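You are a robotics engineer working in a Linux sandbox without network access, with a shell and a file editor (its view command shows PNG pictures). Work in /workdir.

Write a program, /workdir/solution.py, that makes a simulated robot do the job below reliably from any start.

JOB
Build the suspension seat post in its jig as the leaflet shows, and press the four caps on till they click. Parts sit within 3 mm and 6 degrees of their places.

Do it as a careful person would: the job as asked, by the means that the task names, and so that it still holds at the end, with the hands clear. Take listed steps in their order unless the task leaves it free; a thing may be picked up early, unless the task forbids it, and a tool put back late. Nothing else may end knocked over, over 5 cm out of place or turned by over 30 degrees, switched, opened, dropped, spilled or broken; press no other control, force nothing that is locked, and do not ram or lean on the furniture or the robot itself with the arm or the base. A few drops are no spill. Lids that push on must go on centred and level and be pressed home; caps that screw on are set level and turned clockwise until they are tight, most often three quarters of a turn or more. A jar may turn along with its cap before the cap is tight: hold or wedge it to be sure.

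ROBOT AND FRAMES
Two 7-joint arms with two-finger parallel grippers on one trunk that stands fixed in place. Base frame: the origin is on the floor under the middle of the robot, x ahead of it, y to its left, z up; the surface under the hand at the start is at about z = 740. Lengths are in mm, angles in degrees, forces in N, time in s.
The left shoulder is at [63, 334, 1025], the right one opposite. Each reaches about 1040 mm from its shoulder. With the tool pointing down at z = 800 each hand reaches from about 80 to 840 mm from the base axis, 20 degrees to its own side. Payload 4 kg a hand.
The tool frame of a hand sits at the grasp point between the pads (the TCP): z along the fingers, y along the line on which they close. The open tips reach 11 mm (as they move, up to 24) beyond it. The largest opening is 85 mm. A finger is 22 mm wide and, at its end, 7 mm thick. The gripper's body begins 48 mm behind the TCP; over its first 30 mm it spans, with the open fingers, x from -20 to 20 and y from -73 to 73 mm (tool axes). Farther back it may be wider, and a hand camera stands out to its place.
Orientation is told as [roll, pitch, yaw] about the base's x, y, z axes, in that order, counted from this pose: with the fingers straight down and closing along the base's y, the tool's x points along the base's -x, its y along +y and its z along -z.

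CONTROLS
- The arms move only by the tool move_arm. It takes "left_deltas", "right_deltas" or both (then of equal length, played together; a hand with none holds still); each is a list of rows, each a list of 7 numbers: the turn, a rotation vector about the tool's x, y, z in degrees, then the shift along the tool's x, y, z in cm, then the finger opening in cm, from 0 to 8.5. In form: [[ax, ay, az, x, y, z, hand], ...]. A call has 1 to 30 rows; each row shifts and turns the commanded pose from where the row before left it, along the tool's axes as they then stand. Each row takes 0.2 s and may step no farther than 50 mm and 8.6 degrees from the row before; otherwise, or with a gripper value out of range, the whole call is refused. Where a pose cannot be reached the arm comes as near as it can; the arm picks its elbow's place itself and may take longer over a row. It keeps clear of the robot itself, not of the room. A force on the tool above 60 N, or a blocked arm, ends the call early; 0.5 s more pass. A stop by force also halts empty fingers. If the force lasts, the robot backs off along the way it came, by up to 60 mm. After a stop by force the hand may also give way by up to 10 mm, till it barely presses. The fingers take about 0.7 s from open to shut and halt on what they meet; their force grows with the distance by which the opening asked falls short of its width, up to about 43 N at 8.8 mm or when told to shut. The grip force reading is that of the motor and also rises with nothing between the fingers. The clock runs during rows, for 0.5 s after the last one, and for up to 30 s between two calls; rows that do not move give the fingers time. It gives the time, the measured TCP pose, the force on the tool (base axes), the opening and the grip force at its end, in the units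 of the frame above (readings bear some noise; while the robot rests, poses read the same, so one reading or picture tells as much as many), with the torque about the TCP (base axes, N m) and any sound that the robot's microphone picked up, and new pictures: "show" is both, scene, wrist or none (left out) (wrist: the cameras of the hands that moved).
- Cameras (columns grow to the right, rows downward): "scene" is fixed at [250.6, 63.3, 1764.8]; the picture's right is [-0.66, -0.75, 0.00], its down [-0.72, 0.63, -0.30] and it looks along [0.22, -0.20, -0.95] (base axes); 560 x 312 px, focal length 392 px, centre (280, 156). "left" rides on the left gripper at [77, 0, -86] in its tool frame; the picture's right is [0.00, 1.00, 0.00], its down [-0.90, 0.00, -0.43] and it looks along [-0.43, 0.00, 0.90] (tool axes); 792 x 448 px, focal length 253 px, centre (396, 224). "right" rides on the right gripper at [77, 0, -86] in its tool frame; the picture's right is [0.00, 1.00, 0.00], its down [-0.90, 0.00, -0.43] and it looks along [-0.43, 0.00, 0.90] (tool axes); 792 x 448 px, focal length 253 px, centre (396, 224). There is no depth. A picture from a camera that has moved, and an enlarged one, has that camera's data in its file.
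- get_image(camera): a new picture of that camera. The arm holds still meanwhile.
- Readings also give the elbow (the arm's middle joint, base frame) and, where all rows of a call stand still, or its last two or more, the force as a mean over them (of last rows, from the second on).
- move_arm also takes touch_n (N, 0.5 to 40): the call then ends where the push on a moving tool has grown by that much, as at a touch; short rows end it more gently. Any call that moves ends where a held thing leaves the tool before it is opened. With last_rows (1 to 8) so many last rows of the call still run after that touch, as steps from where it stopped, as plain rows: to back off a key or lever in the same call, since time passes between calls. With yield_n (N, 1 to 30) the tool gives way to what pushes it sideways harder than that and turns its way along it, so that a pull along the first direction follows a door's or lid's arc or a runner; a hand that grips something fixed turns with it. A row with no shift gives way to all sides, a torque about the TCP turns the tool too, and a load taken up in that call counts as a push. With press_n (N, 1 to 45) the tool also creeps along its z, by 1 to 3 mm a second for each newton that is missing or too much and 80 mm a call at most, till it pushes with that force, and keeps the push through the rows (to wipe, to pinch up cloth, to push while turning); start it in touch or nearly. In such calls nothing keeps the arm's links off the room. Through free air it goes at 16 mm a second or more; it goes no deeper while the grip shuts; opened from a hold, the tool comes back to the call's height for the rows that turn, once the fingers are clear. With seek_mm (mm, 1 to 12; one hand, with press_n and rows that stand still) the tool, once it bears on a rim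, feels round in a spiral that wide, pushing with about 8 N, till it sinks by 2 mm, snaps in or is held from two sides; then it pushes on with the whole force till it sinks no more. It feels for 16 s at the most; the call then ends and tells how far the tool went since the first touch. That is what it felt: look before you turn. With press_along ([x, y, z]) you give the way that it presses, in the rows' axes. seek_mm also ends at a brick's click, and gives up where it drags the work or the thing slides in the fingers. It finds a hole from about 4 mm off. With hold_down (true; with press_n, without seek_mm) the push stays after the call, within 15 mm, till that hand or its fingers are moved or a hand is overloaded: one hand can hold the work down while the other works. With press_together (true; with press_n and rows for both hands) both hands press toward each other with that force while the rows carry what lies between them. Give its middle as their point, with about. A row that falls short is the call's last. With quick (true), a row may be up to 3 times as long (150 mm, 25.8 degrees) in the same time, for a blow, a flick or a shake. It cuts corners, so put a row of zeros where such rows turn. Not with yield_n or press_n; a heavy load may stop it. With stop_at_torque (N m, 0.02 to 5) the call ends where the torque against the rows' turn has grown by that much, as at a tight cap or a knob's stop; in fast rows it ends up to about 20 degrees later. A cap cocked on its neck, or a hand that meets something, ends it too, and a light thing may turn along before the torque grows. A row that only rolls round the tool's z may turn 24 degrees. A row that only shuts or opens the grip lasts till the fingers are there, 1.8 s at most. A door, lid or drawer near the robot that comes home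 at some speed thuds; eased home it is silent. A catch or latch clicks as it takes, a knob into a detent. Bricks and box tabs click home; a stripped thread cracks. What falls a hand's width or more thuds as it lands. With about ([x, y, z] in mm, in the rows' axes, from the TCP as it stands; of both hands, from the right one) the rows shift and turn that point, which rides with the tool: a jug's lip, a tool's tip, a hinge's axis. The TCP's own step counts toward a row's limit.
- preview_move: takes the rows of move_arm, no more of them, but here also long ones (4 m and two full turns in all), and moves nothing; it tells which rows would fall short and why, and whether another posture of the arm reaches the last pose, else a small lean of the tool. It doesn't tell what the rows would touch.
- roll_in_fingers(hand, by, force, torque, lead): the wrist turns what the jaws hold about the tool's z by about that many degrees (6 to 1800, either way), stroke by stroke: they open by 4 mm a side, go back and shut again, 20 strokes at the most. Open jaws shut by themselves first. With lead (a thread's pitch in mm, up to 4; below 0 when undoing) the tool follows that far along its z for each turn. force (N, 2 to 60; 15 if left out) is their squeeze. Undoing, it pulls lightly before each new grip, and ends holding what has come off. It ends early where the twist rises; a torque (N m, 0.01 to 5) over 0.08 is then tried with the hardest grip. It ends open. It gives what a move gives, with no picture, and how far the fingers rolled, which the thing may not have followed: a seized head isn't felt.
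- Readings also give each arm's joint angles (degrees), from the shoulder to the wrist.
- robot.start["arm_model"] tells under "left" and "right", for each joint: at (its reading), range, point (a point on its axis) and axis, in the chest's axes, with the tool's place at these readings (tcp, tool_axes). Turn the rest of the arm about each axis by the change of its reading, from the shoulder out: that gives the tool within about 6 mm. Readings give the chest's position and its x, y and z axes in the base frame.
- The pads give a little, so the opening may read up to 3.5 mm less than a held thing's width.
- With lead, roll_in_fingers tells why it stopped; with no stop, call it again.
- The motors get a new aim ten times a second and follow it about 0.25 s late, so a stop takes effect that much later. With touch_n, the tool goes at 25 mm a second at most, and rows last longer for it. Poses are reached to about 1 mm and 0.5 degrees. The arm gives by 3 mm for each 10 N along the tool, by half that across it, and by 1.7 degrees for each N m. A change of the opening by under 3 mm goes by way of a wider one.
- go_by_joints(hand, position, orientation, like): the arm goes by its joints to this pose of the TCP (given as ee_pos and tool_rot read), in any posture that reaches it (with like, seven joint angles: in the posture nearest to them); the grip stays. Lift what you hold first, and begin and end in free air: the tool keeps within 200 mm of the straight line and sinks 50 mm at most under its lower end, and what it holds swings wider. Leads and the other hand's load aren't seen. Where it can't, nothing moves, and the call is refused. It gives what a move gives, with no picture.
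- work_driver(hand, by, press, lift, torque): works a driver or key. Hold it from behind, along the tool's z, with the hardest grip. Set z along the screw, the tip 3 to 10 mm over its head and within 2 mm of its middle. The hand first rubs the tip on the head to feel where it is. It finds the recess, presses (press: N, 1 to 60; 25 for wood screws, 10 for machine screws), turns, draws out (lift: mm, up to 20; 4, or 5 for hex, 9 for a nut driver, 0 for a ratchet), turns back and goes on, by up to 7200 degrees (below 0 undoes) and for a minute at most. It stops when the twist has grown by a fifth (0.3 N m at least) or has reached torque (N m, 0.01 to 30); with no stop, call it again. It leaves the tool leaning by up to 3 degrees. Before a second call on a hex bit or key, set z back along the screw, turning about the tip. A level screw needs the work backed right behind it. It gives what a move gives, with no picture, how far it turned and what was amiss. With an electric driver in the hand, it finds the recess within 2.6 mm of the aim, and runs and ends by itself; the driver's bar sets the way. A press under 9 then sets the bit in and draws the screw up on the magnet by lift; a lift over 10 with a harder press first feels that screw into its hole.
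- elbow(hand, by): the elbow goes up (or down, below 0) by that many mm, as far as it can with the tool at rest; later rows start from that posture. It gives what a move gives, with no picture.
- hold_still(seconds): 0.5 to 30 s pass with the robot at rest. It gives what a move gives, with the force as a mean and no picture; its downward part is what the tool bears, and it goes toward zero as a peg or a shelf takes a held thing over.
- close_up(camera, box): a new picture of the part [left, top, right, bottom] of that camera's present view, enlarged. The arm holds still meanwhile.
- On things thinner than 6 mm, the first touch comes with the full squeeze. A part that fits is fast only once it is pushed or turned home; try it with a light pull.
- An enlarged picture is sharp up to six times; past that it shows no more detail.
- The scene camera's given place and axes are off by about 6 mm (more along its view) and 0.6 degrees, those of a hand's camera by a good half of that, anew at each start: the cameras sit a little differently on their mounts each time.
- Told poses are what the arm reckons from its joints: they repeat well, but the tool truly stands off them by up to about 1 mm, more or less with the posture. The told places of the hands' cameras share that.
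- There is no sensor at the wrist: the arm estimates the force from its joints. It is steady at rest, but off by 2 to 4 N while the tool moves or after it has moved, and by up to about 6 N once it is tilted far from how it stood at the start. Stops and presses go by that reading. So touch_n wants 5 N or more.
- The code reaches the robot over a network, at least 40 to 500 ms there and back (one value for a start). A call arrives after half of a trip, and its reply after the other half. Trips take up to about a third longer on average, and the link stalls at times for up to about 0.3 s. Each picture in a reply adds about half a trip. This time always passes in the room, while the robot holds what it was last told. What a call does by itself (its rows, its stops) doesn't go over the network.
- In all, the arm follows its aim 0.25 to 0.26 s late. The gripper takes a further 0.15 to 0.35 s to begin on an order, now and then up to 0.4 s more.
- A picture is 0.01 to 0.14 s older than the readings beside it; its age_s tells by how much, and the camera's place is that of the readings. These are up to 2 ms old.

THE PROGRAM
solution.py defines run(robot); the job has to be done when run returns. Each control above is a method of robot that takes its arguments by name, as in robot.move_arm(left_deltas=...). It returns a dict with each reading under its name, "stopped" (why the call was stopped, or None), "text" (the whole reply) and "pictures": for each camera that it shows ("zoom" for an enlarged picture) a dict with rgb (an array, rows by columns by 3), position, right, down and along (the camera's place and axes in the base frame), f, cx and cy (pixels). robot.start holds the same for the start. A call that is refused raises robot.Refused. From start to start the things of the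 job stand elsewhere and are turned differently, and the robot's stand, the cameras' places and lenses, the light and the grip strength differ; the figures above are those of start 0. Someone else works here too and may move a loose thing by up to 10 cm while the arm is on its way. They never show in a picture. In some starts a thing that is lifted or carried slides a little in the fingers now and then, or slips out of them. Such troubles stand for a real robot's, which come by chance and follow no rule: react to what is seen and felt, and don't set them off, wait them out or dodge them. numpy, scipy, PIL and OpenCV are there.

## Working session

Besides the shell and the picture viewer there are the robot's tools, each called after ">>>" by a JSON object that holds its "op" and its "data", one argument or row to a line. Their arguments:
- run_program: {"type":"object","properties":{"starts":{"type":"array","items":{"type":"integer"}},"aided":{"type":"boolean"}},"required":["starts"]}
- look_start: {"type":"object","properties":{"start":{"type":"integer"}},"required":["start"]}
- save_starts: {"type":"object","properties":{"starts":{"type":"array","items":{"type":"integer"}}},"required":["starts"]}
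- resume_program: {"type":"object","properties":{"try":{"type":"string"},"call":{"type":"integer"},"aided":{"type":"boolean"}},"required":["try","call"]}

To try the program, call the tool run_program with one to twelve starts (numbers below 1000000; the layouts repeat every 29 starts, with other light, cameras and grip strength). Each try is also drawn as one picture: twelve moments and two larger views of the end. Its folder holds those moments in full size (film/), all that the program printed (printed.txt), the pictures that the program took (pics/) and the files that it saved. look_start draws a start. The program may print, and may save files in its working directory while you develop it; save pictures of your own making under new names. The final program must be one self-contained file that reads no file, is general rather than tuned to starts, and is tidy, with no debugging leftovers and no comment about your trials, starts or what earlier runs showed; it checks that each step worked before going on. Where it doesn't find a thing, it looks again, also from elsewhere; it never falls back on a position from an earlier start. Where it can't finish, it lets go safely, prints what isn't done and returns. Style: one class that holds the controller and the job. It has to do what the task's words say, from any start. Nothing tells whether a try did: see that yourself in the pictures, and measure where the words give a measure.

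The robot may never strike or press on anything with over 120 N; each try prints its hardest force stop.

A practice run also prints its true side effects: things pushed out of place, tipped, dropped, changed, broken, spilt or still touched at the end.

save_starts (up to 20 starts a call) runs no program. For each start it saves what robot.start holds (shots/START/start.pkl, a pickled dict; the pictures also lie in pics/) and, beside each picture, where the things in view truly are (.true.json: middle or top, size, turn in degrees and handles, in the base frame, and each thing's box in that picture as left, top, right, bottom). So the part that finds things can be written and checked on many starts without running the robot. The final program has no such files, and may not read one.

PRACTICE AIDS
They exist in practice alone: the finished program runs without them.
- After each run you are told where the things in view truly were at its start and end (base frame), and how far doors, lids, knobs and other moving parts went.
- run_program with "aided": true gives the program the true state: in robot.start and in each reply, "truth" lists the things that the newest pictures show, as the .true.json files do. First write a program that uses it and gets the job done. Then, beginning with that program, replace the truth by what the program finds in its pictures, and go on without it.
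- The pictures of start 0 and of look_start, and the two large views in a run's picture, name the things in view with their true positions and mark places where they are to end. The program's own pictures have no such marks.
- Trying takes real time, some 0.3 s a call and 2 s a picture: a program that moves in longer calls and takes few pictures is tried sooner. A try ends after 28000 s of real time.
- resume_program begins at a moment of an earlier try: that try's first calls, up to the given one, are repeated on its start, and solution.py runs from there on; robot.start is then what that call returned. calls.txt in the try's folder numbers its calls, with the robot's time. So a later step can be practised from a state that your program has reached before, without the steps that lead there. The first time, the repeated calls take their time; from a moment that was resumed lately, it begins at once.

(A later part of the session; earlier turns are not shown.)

>>> {"op": "run_program", "data": {
  "starts": [55999,131893,207787,283681,359575,435469,511366,587262,663156,739053,814949,890849],
  "aided": false
}}

```text
start 55999: the program ran to its end; ended at 604 s after 317 calls; force stops 0; side effects: none; picture: runs/026_start55999/film.png
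truly, at the start (base frame, mm): pivot pin middle [466.0, -269.0, 777.0], turned 50.0 degrees; red link middle [435.0, -375.0, 763.0], turned -90.0 degrees; pivot pin middle [436.0, -465.0, 777.0], turned 46.0 degrees; red link middle [480.0, -375.0, 763.0], turned -90.0 degrees; pivot pin middle [621.0, -413.0, 765.0], turned -112.0 degrees; red link middle [525.0, -375.0, 763.0], turned -90.0 degrees; pivot pin middle [624.0, -266.0, 765.0], turned 65.0 degrees; red link middle [570.0, -375.0, 763.0], turned -90.0 degrees; seat post middle [530.0, -25.0, 773.0], turned -90.0 degrees; saddle cradle middle [530.0, -240.0, 773.0], turned 90.0 degrees; rubber damper middle [505.0, 224.0, 758.0], turned 168.0 degrees; pin cap middle [451.0, 283.0, 746.0], turned 173.0 degrees; pin cap middle [622.0, 240.0, 746.0], turned -2.0 degrees; pin cap middle [651.0, 112.0, 746.0], turned -87.0 degrees; pin cap middle [635.0, -53.0, 746.0], turned -110.0 degrees; post jig middle [380.0, -82.0, 768.0], turned -90.0 degrees
truly, at the end (base frame, mm): pivot pin middle [342.0, -140.0, 784.0], turned 81.0 degrees; red link middle [405.0, -172.0, 769.0], turned -65.0 degrees; red link middle [357.0, -173.0, 769.0], turned -65.0 degrees; pivot pin middle [420.0, -204.0, 784.0], turned -81.0 degrees; red link middle [405.0, -173.0, 799.0], turned -65.0 degrees; pivot pin middle [372.0, -205.0, 784.0], turned 81.0 degrees; red link middle [357.0, -173.0, 799.0], turned -65.0 degrees; seat post middle [366.0, -25.0, 784.0], turned -90.0 degrees; saddle cradle middle [396.0, -212.0, 784.0], turned 90.0 degrees; rubber damper middle [380.0, -173.0, 783.0], turned -13.0 degrees; pin cap middle [342.0, -140.0, 808.0], turned -126.0 degrees; pin cap middle [371.0, -205.0, 808.0], turned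 -34.0 degrees; pin cap middle [420.0, -204.0, 808.0], turned -115.0 degrees; pin cap middle [390.0, -140.0, 808.0], turned -108.0 degrees
The seat post is built and its four caps are on.

start 131893: the program ran to its end; ended at 558 s after 294 calls; force stops 0; side effects: none; picture: runs/026_start131893/film.png
truly, at the start (base frame, mm): pivot pin middle [348.0, -132.0, 777.0], turned 67.0 degrees; red link middle [435.0, -125.0, 763.0], turned -90.0 degrees; pivot pin middle [487.0, 57.0, 777.0], turned -176.0 degrees; red link middle [480.0, -125.0, 763.0], turned -90.0 degrees; pivot pin middle [295.0, -129.0, 777.0], turned 81.0 degrees; red link middle [525.0, -125.0, 763.0], turned -90.0 degrees; pivot pin middle [363.0, -211.0, 777.0], turned -121.0 degrees; red link middle [570.0, -125.0, 763.0], turned -90.0 degrees; seat post middle [530.0, 225.0, 773.0], turned -90.0 degrees; saddle cradle middle [530.0, 10.0, 773.0], turned 90.0 degrees; rubber damper middle [541.0, 498.0, 752.0], turned 134.0 degrees; pin cap middle [406.0, 450.0, 758.0], turned 108.0 degrees; pin cap middle [293.0, 114.0, 758.0], turned -24.0 degrees; pin cap middle [319.0, 508.0, 746.0], turned -140.0 degrees; pin cap middle [586.0, 406.0, 758.0], turned 25.0 degrees; post jig middle [380.0, 168.0, 768.0], turned -90.0 degrees
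truly, at the end (base frame, mm): pivot pin middle [372.0, 46.0, 784.0], turned 82.0 degrees; red link middle [357.0, 78.0, 769.0], turned -65.0 degrees; pivot pin middle [390.0, 111.0, 784.0], turned -178.0 degrees; red link middle [357.0, 79.0, 799.0], turned -65.0 degrees; pivot pin middle [420.0, 47.0, 784.0], turned 111.0 degrees; red link middle [404.0, 79.0, 799.0], turned -64.0 degrees; pivot pin middle [342.0, 111.0, 784.0], turned -106.0 degrees; red link middle [405.0, 79.0, 769.0], turned -65.0 degrees; seat post middle [366.0, 227.0, 784.0], turned -90.0 degrees; saddle cradle middle [396.0, 40.0, 784.0], turned 90.0 degrees; rubber damper middle [381.0, 79.0, 783.0], turned -16.0 degrees; pin cap middle [342.0, 111.0, 808.0], turned 47.0 degrees; pin cap middle [420.0, 47.0, 808.0], turned -71.0 degrees; pin cap middle [390.0, 111.0, 808.0], turned 157.0 degrees; pin cap middle [372.0, 46.0, 808.0], turned -20.0 degrees
The seat post is built and its four caps are on.

start 207787: the program ran to its end; ended at 574 s after 292 calls; force stops 0; side effects: none; picture: runs/026_start207787/film.png
truly, at the start (base frame, mm): pivot pin middle [547.0, -191.0, 777.0], turned -167.0 degrees; red link middle [385.0, -275.0, 763.0], turned -90.0 degrees; pivot pin middle [393.0, -350.0, 777.0], turned -155.0 degrees; red link middle [430.0, -275.0, 763.0], turned -90.0 degrees; pivot pin middle [231.0, -260.0, 777.0], turned -82.0 degrees; red link middle [475.0, -275.0, 763.0], turned -90.0 degrees; pivot pin middle [416.0, -41.0, 777.0], turned -74.0 degrees; red link middle [520.0, -275.0, 763.0], turned -90.0 degrees; seat post middle [480.0, 75.0, 773.0], turned -90.0 degrees; saddle cradle middle [480.0, -140.0, 773.0], turned 90.0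 degrees; rubber damper middle [347.0, 282.0, 764.0], turned 171.0 degrees; pin cap middle [434.0, 371.0, 746.0], turned 32.0 degrees; pin cap middle [423.0, 305.0, 758.0], turned -24.0 degrees; pin cap middle [532.0, 269.0, 758.0], turned -178.0 degrees; pin cap middle [329.0, 393.0, 746.0], turned 98.0 degrees; post leaflet middle [716.0, 83.0, 873.0], turned -80.0 degrees
truly, at the end (base frame, mm): pivot pin middle [369.0, -105.0, 784.0], turned -167.0 degrees; red link middle [307.0, -73.0, 769.0], turned -65.0 degrees; red link middle [354.0, -72.0, 769.0], turned -65.0 degrees; red link middle [306.0, -73.0, 799.0], turned -65.0 degrees; pivot pin middle [291.0, -41.0, 784.0], turned -73.0 degrees; red link middle [354.0, -73.0, 799.0], turned -65.0 degrees; seat post middle [316.0, 75.0, 784.0], turned -90.0 degrees; saddle cradle middle [345.0, -112.0, 784.0], turned 90.0 degrees; rubber damper middle [330.0, -73.0, 783.0], turned 36.0 degrees; pin cap middle [339.0, -40.0, 808.0], turned -29.0 degrees; pin cap middle [291.0, -41.0, 808.0], turned -110.0 degrees; pin cap middle [369.0, -105.0, 808.0], turned 137.0 degrees; pin cap middle [321.0, -105.0, 808.0], turned 22.0 degrees
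Step 10: the link slipped out of the fingers.
The seat post is built and its four caps are on.

start 283681: the program ran to its end; ended at 498 s after 281 calls; force stops 0; side effects: none; picture: runs/026_start283681/film.png
truly, at the start (base frame, mm): pivot pin middle [516.0, -263.0, 777.0], turned -4.0 degrees; red link middle [485.0, -175.0, 763.0], turned -90.0 degrees; pivot pin middle [447.0, -87.0, 777.0], turned -55.0 degrees; red link middle [530.0, -175.0, 763.0], turned -90.0 degrees; pivot pin middle [519.0, 58.0, 777.0], turned 113.0 degrees; red link middle [575.0, -175.0, 763.0], turned -90.0 degrees; pivot pin middle [676.0, -27.0, 765.0], turned -107.0 degrees; red link middle [620.0, -175.0, 763.0], turned -90.0 degrees; seat post middle [580.0, 175.0, 773.0], turned -90.0 degrees; saddle cradle middle [580.0, -40.0, 773.0], turned 90.0 degrees; rubber damper middle [664.0, 247.0, 758.0], turned 113.0 degrees; pin cap middle [333.0, 54.0, 758.0], turned 121.0 degrees; pin cap middle [639.0, 194.0, 758.0], turned -92.0 degrees; pin cap middle [408.0, 353.0, 758.0], turned -112.0 degrees; pin cap middle [576.0, 449.0, 746.0], turned -69.0 degrees; post jig middle [430.0, 118.0, 768.0], turned -90.0 degrees
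truly, at the end (base frame, mm): pivot pin middle [422.0, -4.0, 784.0], turned -20.0 degrees; red link middle [406.0, 28.0, 769.0], turned -65.0 degrees; pivot pin middle [440.0, 60.0, 784.0], turned -41.0 degrees; red link middle [454.0, 28.0, 769.0], turned -65.0 degrees; pivot pin middle [392.0, 60.0, 784.0], turned 99.0 degrees; red link middle [455.0, 27.0, 799.0], turned -65.0 degrees; pivot pin middle [470.0, -4.0, 784.0], turned -107.0 degrees; red link middle [407.0, 27.0, 799.0], turned -65.0 degrees; seat post middle [416.0, 175.0, 784.0], turned -90.0 degrees; saddle cradle middle [446.0, -11.0, 784.0], turned 90.0 degrees; rubber damper middle [431.0, 28.0, 783.0], turned -153.0 degrees; pin cap middle [422.0, -4.0, 808.0], turned 57.0 degrees; pin cap middle [470.0, -4.0, 808.0], turned -122.0 degrees; pin cap middle [392.0, 60.0, 808.0], turned -172.0 degrees; pin cap middle [440.0, 60.0, 808.0], turned -115.0 degrees
The seat post is built and its four caps are on.

start 359575: the program ran to its end; ended at 851 s after 416 calls; force stops 0; side effects: none; picture: runs/026_start359575/film.png
truly, at the start (base frame, mm): pivot pin middle [234.0, 153.0, 745.0], turned -145.0 degrees; red link middle [435.0, -225.0, 763.0], turned -90.0 degrees; pivot pin middle [495.0, -150.0, 777.0], turned -49.0 degrees; red link middle [480.0, -225.0, 763.0], turned -90.0 degrees; pivot pin middle [622.0, -192.0, 765.0], turned 95.0 degrees; red link middle [525.0, -225.0, 763.0], turned -90.0 degrees; pivot pin middle [318.0, -265.0, 777.0], turned -35.0 degrees; red link middle [570.0, -225.0, 763.0], turned -90.0 degrees; seat post middle [530.0, 125.0, 773.0], turned -90.0 degrees; saddle cradle middle [530.0, -90.0, 773.0], turned 90.0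 degrees; rubber damper middle [501.0, 375.0, 758.0], turned -51.0 degrees; pin cap middle [302.0, 410.0, 749.0], turned 19.0 degrees; pin cap middle [296.0, 280.0, 758.0], turned -153.0 degrees; pin cap middle [446.0, 377.0, 746.0], turned 130.0 degrees; pin cap middle [435.0, 317.0, 758.0], turned -7.0 degrees; post jig middle [380.0, 68.0, 768.0], turned -90.0 degrees
truly, at the end (base frame, mm): red link middle [357.0, -23.0, 769.0], turned -65.0 degrees; pivot pin middle [342.0, 10.0, 784.0], turned -48.0 degrees; red link middle [357.0, -23.0, 799.0], turned -65.0 degrees; pivot pin middle [372.0, -54.0, 784.0], turned 34.0 degrees; red link middle [405.0, -23.0, 799.0], turned -65.0 degrees; red link middle [404.0, -22.0, 769.0], turned -65.0 degrees; seat post middle [366.0, 125.0, 784.0], turned -90.0 degrees; saddle cradle middle [396.0, -61.0, 784.0], turned 90.0 degrees; rubber damper middle [381.0, -22.0, 783.0], turned 126.0 degrees; pin cap middle [420.0, -54.0, 808.0], turned -32.0 degrees; pin cap middle [372.0, -54.0, 808.0], turned 176.0 degrees; pin cap middle [390.0, 10.0, 808.0], turned 82.0 degrees; pin cap middle [342.0, 10.0, 808.0], turned 30.0 degrees
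Step 6: the link slipped out of the fingers.
Step 10: the fingers did not close on the link.
The seat post is built and its four caps are on.

start 435469: the program ran to its end; ended at 662 s after 315 calls; force stops 0; side effects: none; picture: runs/026_start435469/film.png
truly, at the start (base frame, mm): pivot pin middle [407.0, -223.0, 777.0], turned -151.0 degrees; red link middle [485.0, -175.0, 763.0], turned -90.0 degrees; pivot pin middle [369.0, -64.0, 777.0], turned -109.0 degrees; red link middle [530.0, -175.0, 763.0], turned -90.0 degrees; pivot pin middle [671.0, 49.0, 765.0], turned 51.0 degrees; red link middle [575.0, -175.0, 763.0], turned -90.0 degrees; pivot pin middle [336.0, -23.0, 777.0], turned -83.0 degrees; red link middle [620.0, -175.0, 763.0], turned -90.0 degrees; seat post middle [580.0, 175.0, 773.0], turned -90.0 degrees; saddle cradle middle [580.0, -40.0, 773.0], turned 90.0 degrees; rubber damper middle [351.0, 407.0, 764.0], turned 83.0 degrees; pin cap middle [683.0, 297.0, 746.0], turned 163.0 degrees; pin cap middle [699.0, 214.0, 746.0], turned 154.0 degrees; pin cap middle [715.0, 348.0, 746.0], turned 106.0 degrees; pin cap middle [513.0, 187.0, 758.0], turned -16.0 degrees; post jig middle [430.0, 118.0, 768.0], turned -90.0 degrees
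truly, at the end (base frame, mm): pivot pin middle [392.0, 60.0, 784.0], turned -135.0 degrees; red link middle [406.0, 28.0, 769.0], turned -65.0 degrees; pivot pin middle [440.0, 60.0, 784.0], turned -94.0 degrees; red link middle [455.0, 27.0, 769.0], turned -65.0 degrees; pivot pin middle [470.0, -4.0, 784.0], turned 36.0 degrees; red link middle [455.0, 27.0, 799.0], turned -65.0 degrees; pivot pin middle [422.0, -4.0, 784.0], turned -68.0 degrees; red link middle [407.0, 27.0, 799.0], turned -65.0 degrees; seat post middle [416.0, 175.0, 784.0], turned -90.0 degrees; saddle cradle middle [446.0, -11.0, 784.0], turned 90.0 degrees; rubber damper middle [431.0, 28.0, 783.0], turned 22.0 degrees; pin cap middle [470.0, -4.0, 808.0], turned -46.0 degrees; pin cap middle [422.0, -4.0, 808.0], turned 124.0 degrees; pin cap middle [440.0, 60.0, 808.0], turned 77.0 degrees; pin cap middle [392.0, 60.0, 808.0], turned -14.0 degrees
The seat post is built and its four caps are on.

start 511366: the program ran to its end; ended at 706 s after 361 calls; force stops 0; side effects: none; picture: runs/026_start511366/film.png
truly, at the start (base frame, mm): pivot pin middle [357.0, -233.0, 777.0], turned -82.0 degrees; red link middle [435.0, -225.0, 763.0], turned -90.0 degrees; pivot pin middle [596.0, -261.0, 761.0], turned 117.0 degrees; red link middle [480.0, -225.0, 763.0], turned -90.0 degrees; pivot pin middle [352.0, -304.0, 777.0], turned 138.0 degrees; red link middle [525.0, -225.0, 763.0], turned -90.0 degrees; pivot pin middle [297.0, -282.0, 777.0], turned 73.0 degrees; red link middle [570.0, -225.0, 763.0], turned -92.0 degrees; seat post middle [530.0, 125.0, 773.0], turned -90.0 degrees; saddle cradle middle [530.0, -90.0, 773.0], turned 90.0 degrees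; rubber damper middle [576.0, 309.0, 764.0], turned -176.0 degrees; pin cap middle [287.0, 351.0, 758.0], turned -170.0 degrees; pin cap middle [287.0, 20.0, 758.0], turned -52.0 degrees; pin cap middle [638.0, 162.0, 746.0], turned -95.0 degrees; pin cap middle [463.0, 344.0, 758.0], turned 83.0 degrees; post leaflet middle [770.0, 29.0, 873.0], turned -87.0 degrees
truly, at the end (base frame, mm): pivot pin middle [372.0, -54.0, 784.0], turned -67.0 degrees; red link middle [357.0, -22.0, 769.0], turned -65.0 degrees; pivot pin middle [420.0, -54.0, 784.0], turned 163.0 degrees; red link middle [404.0, -22.0, 769.0], turned -65.0 degrees; pivot pin middle [342.0, 10.0, 784.0], turned -177.0 degrees; red link middle [405.0, -22.0, 799.0], turned -65.0 degrees; red link middle [357.0, -22.0, 799.0], turned -65.0 degrees; seat post middle [366.0, 126.0, 784.0], turned -90.0 degrees; saddle cradle middle [396.0, -60.0, 784.0], turned 90.0 degrees; rubber damper middle [381.0, -22.0, 783.0], turned 64.0 degrees; pin cap middle [420.0, -54.0, 808.0], turned 161.0 degrees; pin cap middle [372.0, -54.0, 808.0], turned -81.0 degrees; pin cap middle [390.0, 10.0, 808.0], turned -110.0 degrees; pin cap middle [342.0, 10.0, 808.0], turned 38.0 degrees
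Step 4: the pin is not in its place.
The seat post is built and its four caps are on.

start 587262: the program ran to its end; ended at 768 s after 351 calls; force stops 0; side effects: none; picture: runs/026_start587262/film.png
truly, at the start (base frame, mm): pivot pin middle [238.0, -103.0, 777.0], turned -160.0 degrees; red link middle [385.0, -275.0, 763.0], turned -90.0 degrees; pivot pin middle [404.0, -361.0, 777.0], turned 29.0 degrees; red link middle [430.0, -275.0, 763.0], turned -90.0 degrees; pivot pin middle [537.0, -196.0, 777.0], turned 124.0 degrees; red link middle [475.0, -275.0, 763.0], turned -90.0 degrees; pivot pin middle [529.0, -373.0, 777.0], turned 162.0 degrees; red link middle [520.0, -275.0, 763.0], turned -90.0 degrees; seat post middle [480.0, 75.0, 773.0], turned -90.0 degrees; saddle cradle middle [480.0, -140.0, 773.0], turned 90.0 degrees; rubber damper middle [330.0, 321.0, 759.0], turned 176.0 degrees; pin cap middle [544.0, 246.0, 758.0], turned -25.0 degrees; pin cap middle [200.0, 16.0, 746.0], turned -56.0 degrees; pin cap middle [563.0, 170.0, 746.0], turned -102.0 degrees; pin cap middle [322.0, 385.0, 746.0], turned 74.0 degrees; post leaflet middle [733.0, 25.0, 873.0], turned -103.0 degrees
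truly, at the end (base frame, mm): red link middle [306.0, -73.0, 769.0], turned -65.0 degrees; pivot pin middle [292.0, -40.0, 784.0], turned 90.0 degrees; red link middle [307.0, -73.0, 799.0], turned -65.0 degrees; pivot pin middle [370.0, -104.0, 784.0], turned 141.0 degrees; red link middle [355.0, -73.0, 799.0], turned -65.0 degrees; pivot pin middle [321.0, -104.0, 784.0], turned -152.0 degrees; red link middle [355.0, -72.0, 769.0], turned -65.0 degrees; seat post middle [316.0, 75.0, 784.0], turned -90.0 degrees; saddle cradle middle [346.0, -112.0, 784.0], turned 90.0 degrees; rubber damper middle [330.0, -73.0, 783.0], turned -8.0 degrees; pin cap middle [321.0, -104.0, 808.0], turned -69.0 degrees; pin cap middle [370.0, -104.0, 808.0], turned 36.0 degrees; pin cap middle [339.0, -40.0, 808.0], turned -120.0 degrees; pin cap middle [292.0, -40.0, 808.0], turned 134.0 degrees
Step 10: the link slipped out of the fingers.
The seat post is built and its four caps are on.

start 663156: the program ran to its end; ended at 708 s after 327 calls; force stops 0; side effects: none; picture: runs/026_start663156/film.png
truly, at the start (base frame, mm): pivot pin middle [348.0, -159.0, 777.0], turned -1.0 degrees; red link middle [485.0, -375.0, 763.0], turned -90.0 degrees; pivot pin middle [504.0, -448.0, 777.0], turned -42.0 degrees; red link middle [530.0, -375.0, 763.0], turned -90.0 degrees; pivot pin middle [449.0, -413.0, 777.0], turned -77.0 degrees; red link middle [575.0, -375.0, 763.0], turned -90.0 degrees; pivot pin middle [416.0, -449.0, 777.0], turned -3.0 degrees; red link middle [620.0, -375.0, 763.0], turned -90.0 degrees; seat post middle [580.0, -25.0, 773.0], turned -90.0 degrees; saddle cradle middle [580.0, -240.0, 773.0], turned 90.0 degrees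; rubber damper middle [569.0, 239.0, 752.0], turned -173.0 degrees; pin cap middle [452.0, 262.0, 746.0], turned -81.0 degrees; pin cap middle [673.0, 95.0, 746.0], turned -20.0 degrees; pin cap middle [327.0, 224.0, 746.0], turned 88.0 degrees; pin cap middle [406.0, 278.0, 746.0], turned 76.0 degrees; post jig middle [430.0, -82.0, 768.0], turned -90.0 degrees
truly, at the end (base frame, mm): pivot pin middle [440.0, -139.0, 784.0], turned -2.0 degrees; red link middle [407.0, -171.0, 769.0], turned -65.0 degrees; pivot pin middle [392.0, -139.0, 784.0], turned 4.0 degrees; red link middle [455.0, -172.0, 769.0], turned -65.0 degrees; pivot pin middle [470.0, -203.0, 784.0], turned -47.0 degrees; red link middle [455.0, -171.0, 799.0], turned -65.0 degrees; pivot pin middle [422.0, -203.0, 784.0], turned 41.0 degrees; red link middle [407.0, -171.0, 799.0], turned -65.0 degrees; seat post middle [416.0, -24.0, 784.0], turned -90.0 degrees; saddle cradle middle [446.0, -210.0, 784.0], turned 90.0 degrees; rubber damper middle [431.0, -172.0, 783.0], turned 172.0 degrees; pin cap middle [440.0, -139.0, 808.0], turned -68.0 degrees; pin cap middle [470.0, -203.0, 808.0], turned 127.0 degrees; pin cap middle [392.0, -139.0, 808.0], turned -1.0 degrees; pin cap middle [422.0, -203.0, 808.0], turned 27.0 degrees
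The seat post is built and its four caps are on.

start 739053: the program ran to its end; ended at 608 s after 309 calls; force stops 0; side effects: none; picture: runs/026_start739053/film.png
truly, at the start (base frame, mm): pivot pin middle [467.0, -211.0, 777.0], turned -111.0 degrees; red link middle [435.0, -325.0, 763.0], turned -90.0 degrees; pivot pin middle [283.0, -86.0, 777.0], turned -65.0 degrees; red link middle [480.0, -325.0, 763.0], turned -90.0 degrees; pivot pin middle [464.0, -70.0, 777.0], turned 158.0 degrees; red link middle [525.0, -325.0, 763.0], turned -90.0 degrees; pivot pin middle [590.0, -244.0, 777.0], turned -10.0 degrees; red link middle [570.0, -325.0, 763.0], turned -90.0 degrees; seat post middle [530.0, 25.0, 773.0], turned -90.0 degrees; saddle cradle middle [530.0, -190.0, 773.0], turned 90.0 degrees; rubber damper middle [456.0, 287.0, 752.0], turned 94.0 degrees; pin cap middle [341.0, 161.0, 758.0], turned -33.0 degrees; pin cap middle [350.0, 298.0, 746.0], turned -81.0 degrees; pin cap middle [297.0, 89.0, 758.0], turned 178.0 degrees; pin cap middle [560.0, 221.0, 758.0], turned -70.0 degrees; post jig middle [380.0, -32.0, 768.0], turned -90.0 degrees
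truly, at the end (base frame, mm): pivot pin middle [420.0, -154.0, 784.0], turned -111.0 degrees; red link middle [404.0, -122.0, 769.0], turned -65.0 degrees; pivot pin middle [342.0, -90.0, 784.0], turned -68.0 degrees; red link middle [357.0, -122.0, 769.0], turned -65.0 degrees; pivot pin middle [389.0, -90.0, 784.0], turned 174.0 degrees; red link middle [405.0, -121.0, 799.0], turned -65.0 degrees; pivot pin middle [372.0, -154.0, 784.0], turned 5.0 degrees; red link middle [357.0, -122.0, 799.0], turned -65.0 degrees; seat post middle [366.0, 26.0, 784.0], turned -90.0 degrees; saddle cradle middle [396.0, -160.0, 784.0], turned 91.0 degrees; rubber damper middle [380.0, -122.0, 783.0], turned 94.0 degrees; pin cap middle [342.0, -90.0, 808.0], turned -66.0 degrees; pin cap middle [420.0, -154.0, 808.0], turned -127.0 degrees; pin cap middle [389.0, -90.0, 808.0], turned 134.0 degrees; pin cap middle [372.0, -154.0, 808.0], turned -117.0 degrees
The seat post is built and its four caps are on.

start 814949: the program ran to its end; ended at 996 s after 461 calls; force stops 0; side effects: none; picture: runs/026_start814949/film.png
truly, at the start (base frame, mm): pivot pin middle [617.0, -169.0, 777.0], turned -64.0 degrees; red link middle [585.0, -275.0, 763.0], turned -90.0 degrees; pivot pin middle [741.0, -345.0, 777.0], turned -146.0 degrees; red link middle [630.0, -275.0, 763.0], turned -90.0 degrees; pivot pin middle [617.0, 92.0, 777.0], turned 20.0 degrees; red link middle [675.0, -275.0, 763.0], turned -90.0 degrees; pivot pin middle [434.0, 36.0, 777.0], turned 67.0 degrees; red link middle [720.0, -275.0, 763.0], turned -90.0 degrees; seat post middle [680.0, 75.0, 773.0], turned -90.0 degrees; saddle cradle middle [680.0, -139.0, 773.0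], turned 90.0 degrees; rubber damper middle [672.0, 347.0, 752.0], turned -62.0 degrees; pin cap middle [530.0, 214.0, 758.0], turned 60.0 degrees; pin cap middle [422.0, 338.0, 746.0], turned 142.0 degrees; pin cap middle [787.0, 256.0, 746.0], turned 7.0 degrees; pin cap middle [393.0, 274.0, 746.0], turned 73.0 degrees; post work board middle [590.0, -50.0, 750.0], turned -90.0 degrees
truly, at the end (base frame, mm): pivot pin middle [540.0, -40.0, 784.0], turned -48.0 degrees; red link middle [507.0, -73.0, 769.0], turned -65.0 degrees; pivot pin middle [570.0, -104.0, 784.0], turned -116.0 degrees; red link middle [554.0, -72.0, 769.0], turned -65.0 degrees; pivot pin middle [492.0, -40.0, 784.0], turned 7.0 degrees; red link middle [555.0, -73.0, 799.0], turned -65.0 degrees; pivot pin middle [522.0, -104.0, 784.0], turned 69.0 degrees; red link middle [507.0, -73.0, 799.0], turned -64.0 degrees; seat post middle [516.0, 75.0, 784.0], turned -90.0 degrees; saddle cradle middle [546.0, -111.0, 784.0], turned 90.0 degrees; rubber damper middle [531.0, -73.0, 783.0], turned -93.0 degrees; pin cap middle [492.0, -40.0, 808.0], turned 43.0 degrees; pin cap middle [522.0, -104.0, 808.0], turned 124.0 degrees; pin cap middle [540.0, -40.0, 808.0], turned -22.0 degrees; pin cap middle [570.0, -104.0, 808.0], turned 151.0 degrees
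Step 14: the fingers did not close on the cap.
The seat post is built and its four caps are on.

start 890849: the program ran to its end; ended at 592 s after 287 calls; force stops 0; side effects: none; picture: runs/026_start890849/film.png
truly, at the start (base frame, mm): pivot pin middle [574.0, -39.0, 777.0], turned 175.0 degrees; red link middle [435.0, -225.0, 763.0], turned -90.0 degrees; pivot pin middle [315.0, -155.0, 777.0], turned 127.0 degrees; red link middle [480.0, -225.0, 763.0], turned -90.0 degrees; pivot pin middle [376.0, -248.0, 777.0], turned 68.0 degrees; red link middle [525.0, -225.0, 763.0], turned -90.0 degrees; pivot pin middle [648.0, -272.0, 765.0], turned 10.0 degrees; red link middle [570.0, -225.0, 763.0], turned -90.0 degrees; seat post middle [530.0, 125.0, 773.0], turned -90.0 degrees; saddle cradle middle [530.0, -90.0, 773.0], turned 90.0 degrees; rubber damper middle [323.0, 284.0, 764.0], turned 157.0 degrees; pin cap middle [526.0, 350.0, 758.0], turned -147.0 degrees; pin cap middle [373.0, 426.0, 746.0], turned 118.0 degrees; pin cap middle [366.0, 344.0, 758.0], turned 155.0 degrees; pin cap middle [636.0, 288.0, 746.0], turned -18.0 degrees; post jig middle [380.0, 68.0, 768.0], turned -90.0 degrees
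truly, at the end (base frame, mm): pivot pin middle [420.0, -54.0, 784.0], turned 161.0 degrees; red link middle [356.0, -23.0, 769.0], turned -65.0 degrees; pivot pin middle [390.0, 10.0, 784.0], turned 142.0 degrees; red link middle [405.0, -22.0, 769.0], turned -65.0 degrees; pivot pin middle [341.0, 9.0, 784.0], turned 82.0 degrees; red link middle [405.0, -23.0, 799.0], turned -65.0 degrees; pivot pin middle [372.0, -54.0, 784.0], turned 40.0 degrees; red link middle [357.0, -23.0, 799.0], turned -65.0 degrees; seat post middle [366.0, 125.0, 784.0], turned -90.0 degrees; saddle cradle middle [396.0, -62.0, 784.0], turned 90.0 degrees; rubber damper middle [381.0, -23.0, 783.0], turned 127.0 degrees; pin cap middle [390.0, 10.0, 808.0], turned 167.0 degrees; pin cap middle [420.0, -54.0, 808.0], turned 59.0 degrees; pin cap middle [341.0, 9.0, 808.0], turned 110.0 degrees; pin cap middle [371.0, -54.0, 808.0], turned -62.0 degrees
The seat post is built and its four caps are on.
```

```bash
cd /workdir && md5sum solution.py runs/026_start55999/solution.py runs/026_start890849/solution.py; grep -n "open(\|pickle\|truth\|import " solution.py; cat runs/026_*/printed.txt | sort | uniq -c; python - <<'E'
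import cv2,glob,numpy as np
ims=[]
for d in sorted(glob.glob('runs/026_*')):
    im=cv2.imread(sorted(glob.glob(d+'/film/*.png'))[-1]); im=cv2.resize(im,(560,312))
    cv2.putText(im,d.split('start')[1],(5,22),0,.7,(0,255,255),2); ims.append(im)
cv2.imwrite('/tmp/ends.png',np.vstack([np.hstack(ims[i:i+3]) for i in range(0,12,3)]))
# end positions of post and cradle against the jig's origin, from the reported truth
R={55999:((380,-82),(366,-25),(396,-212)),131893:((380,168),(366,227),(396,40)),207787:((330,18),(316,75),(345,-112)),283681:((430,118),(416,175),(446,-11)),663156:((430,-82),(416,-24),(446,-210)),890849:((380,68),(366,125),(396,-62))}
for s,(j,p,c) in R.items(): print(s,np.subtract(p,j),np.subtract(c,j))
E
grep -n -A12 "^STEPS" solution.py
```

```text
19736ddd3b2865a23f94d5d17c1f1d4e  solution.py
19736ddd3b2865a23f94d5d17c1f1d4e  runs/026_start55999/solution.py
19736ddd3b2865a23f94d5d17c1f1d4e  runs/026_start890849/solution.py
6:from functools import cache
7:from itertools import product
8:from types import SimpleNamespace as Record
10:import cv2
11:import numpy as np
12:from numpy.linalg import inv, norm
13:from scipy.optimize import least_squares
14:from scipy.spatial.transform import Rotation
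      1 Step 10: the fingers did not close on the link.
      2 Step 10: the link slipped out of the fingers.
      1 Step 14: the fingers did not close on the cap.
      1 Step 4: the pin is not in its place.
      1 Step 6: the link slipped out of the fingers.
     12 The seat post is built and its four caps are on.
55999 [-14  57] [  16 -130]
131893 [-14  59] [  16 -128]
207787 [-14  57] [  15 -130]
283681 [-14  57] [  16 -129]
663156 [-14  58] [  16 -128]
890849 [-14  57] [  16 -130]
954:STEPS = [('pin', pose((*at, -7))) for at in RECESSES]
955:STEPS += [('link', pose((*at, 0), yaw)) for at, yaw in LINK_PLACES]
956:STEPS += [('post', pose((-14.8, 31.7, 5))), ('cradle', pose((14.8, -31.7, 5), 90)),
957-          ('damper', pose((0, 0, 5)))]
958:STEPS += [('link', pose((*at, 30), yaw)) for at, yaw in LINK_PLACES]
959:STEPS += [('cap', pose((*at, 36))) for at in RECESSES]
960-
961-
962-@cache
963-def finger_cloud(width, opening):
964-    """Points on the fingers as they close from an opening to a width."""
965-    return np.vstack([skin(*box, 3.7) if box[1] < 12 else skin(*box, 6)
966-                      for size in (width, opening) for box in finger_boxes(size)])
967-
968-
969-def spins(kind):
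970-    """The turns about its own axis that leave a part as it was."""
971-    step = 15 if kind in ROUND else 180 if kind == 'link' else 360
```

View /tmp/ends.png

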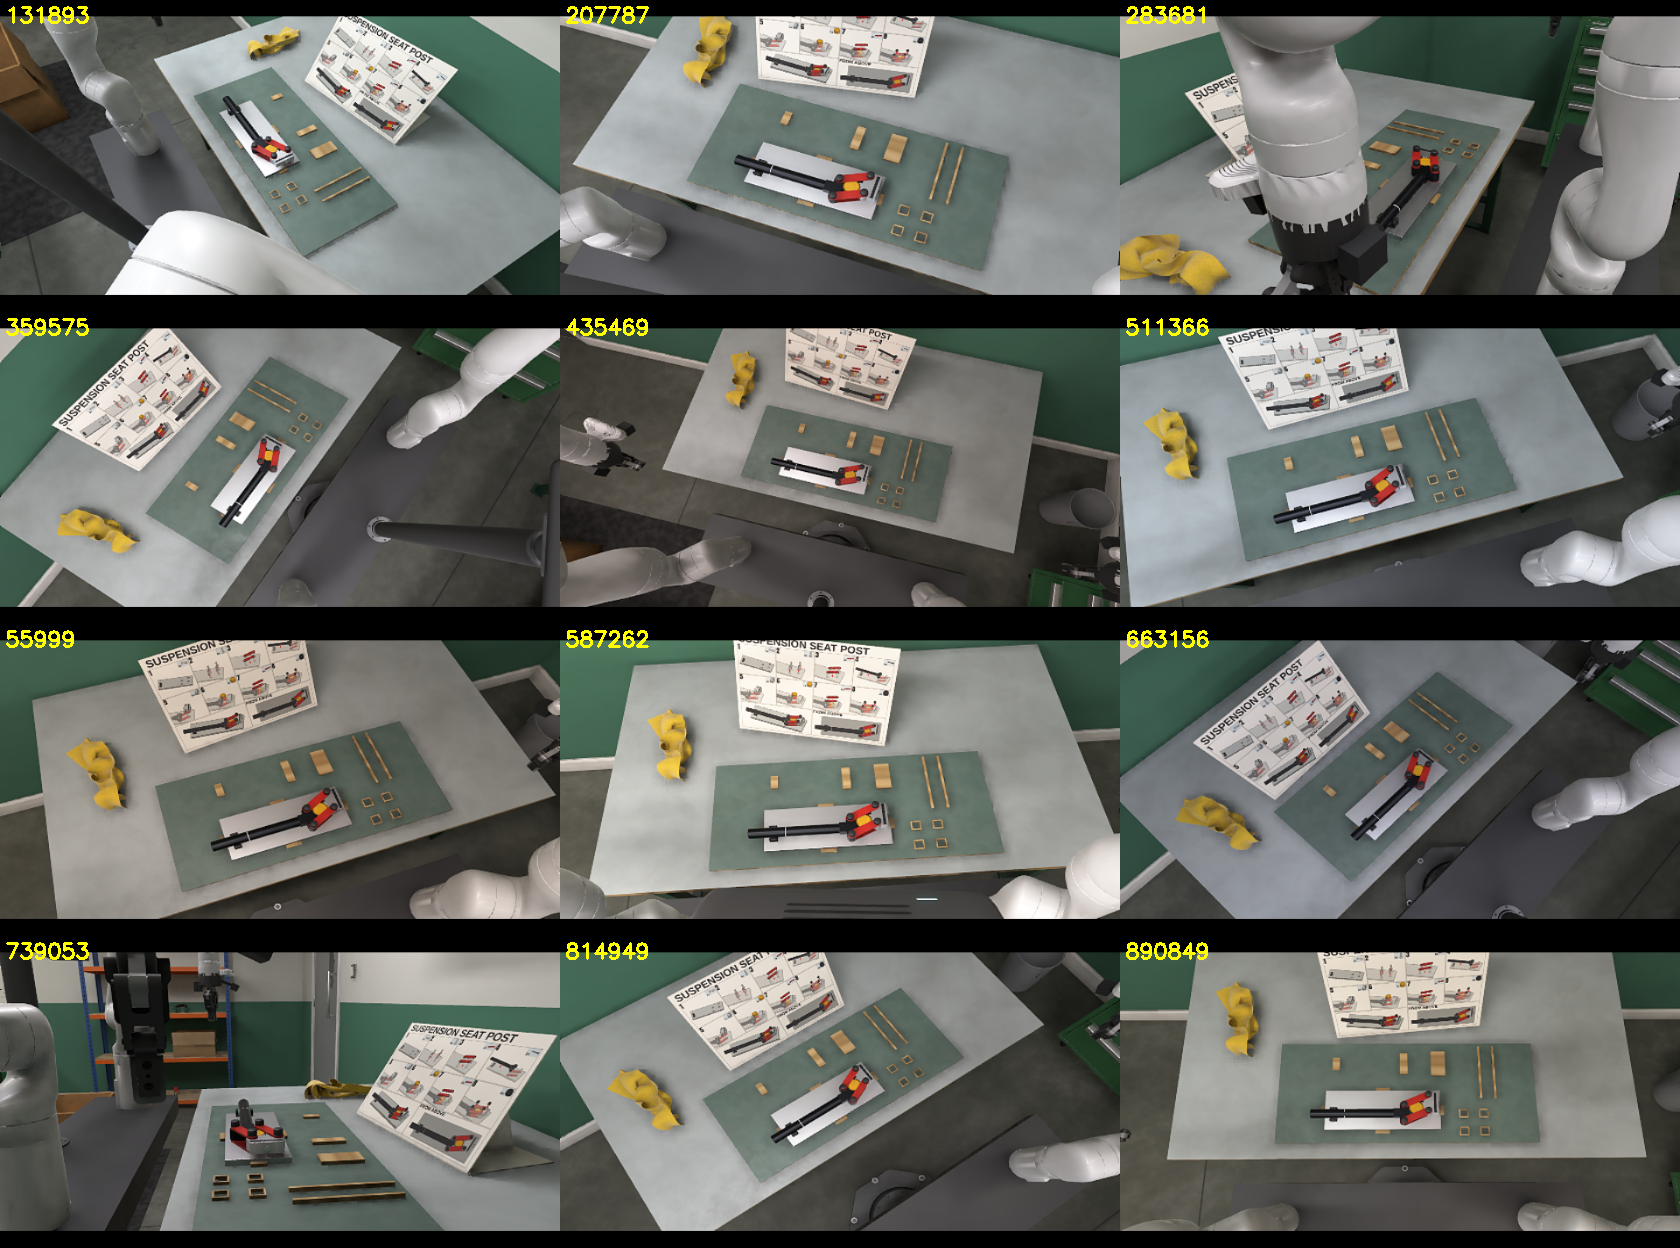

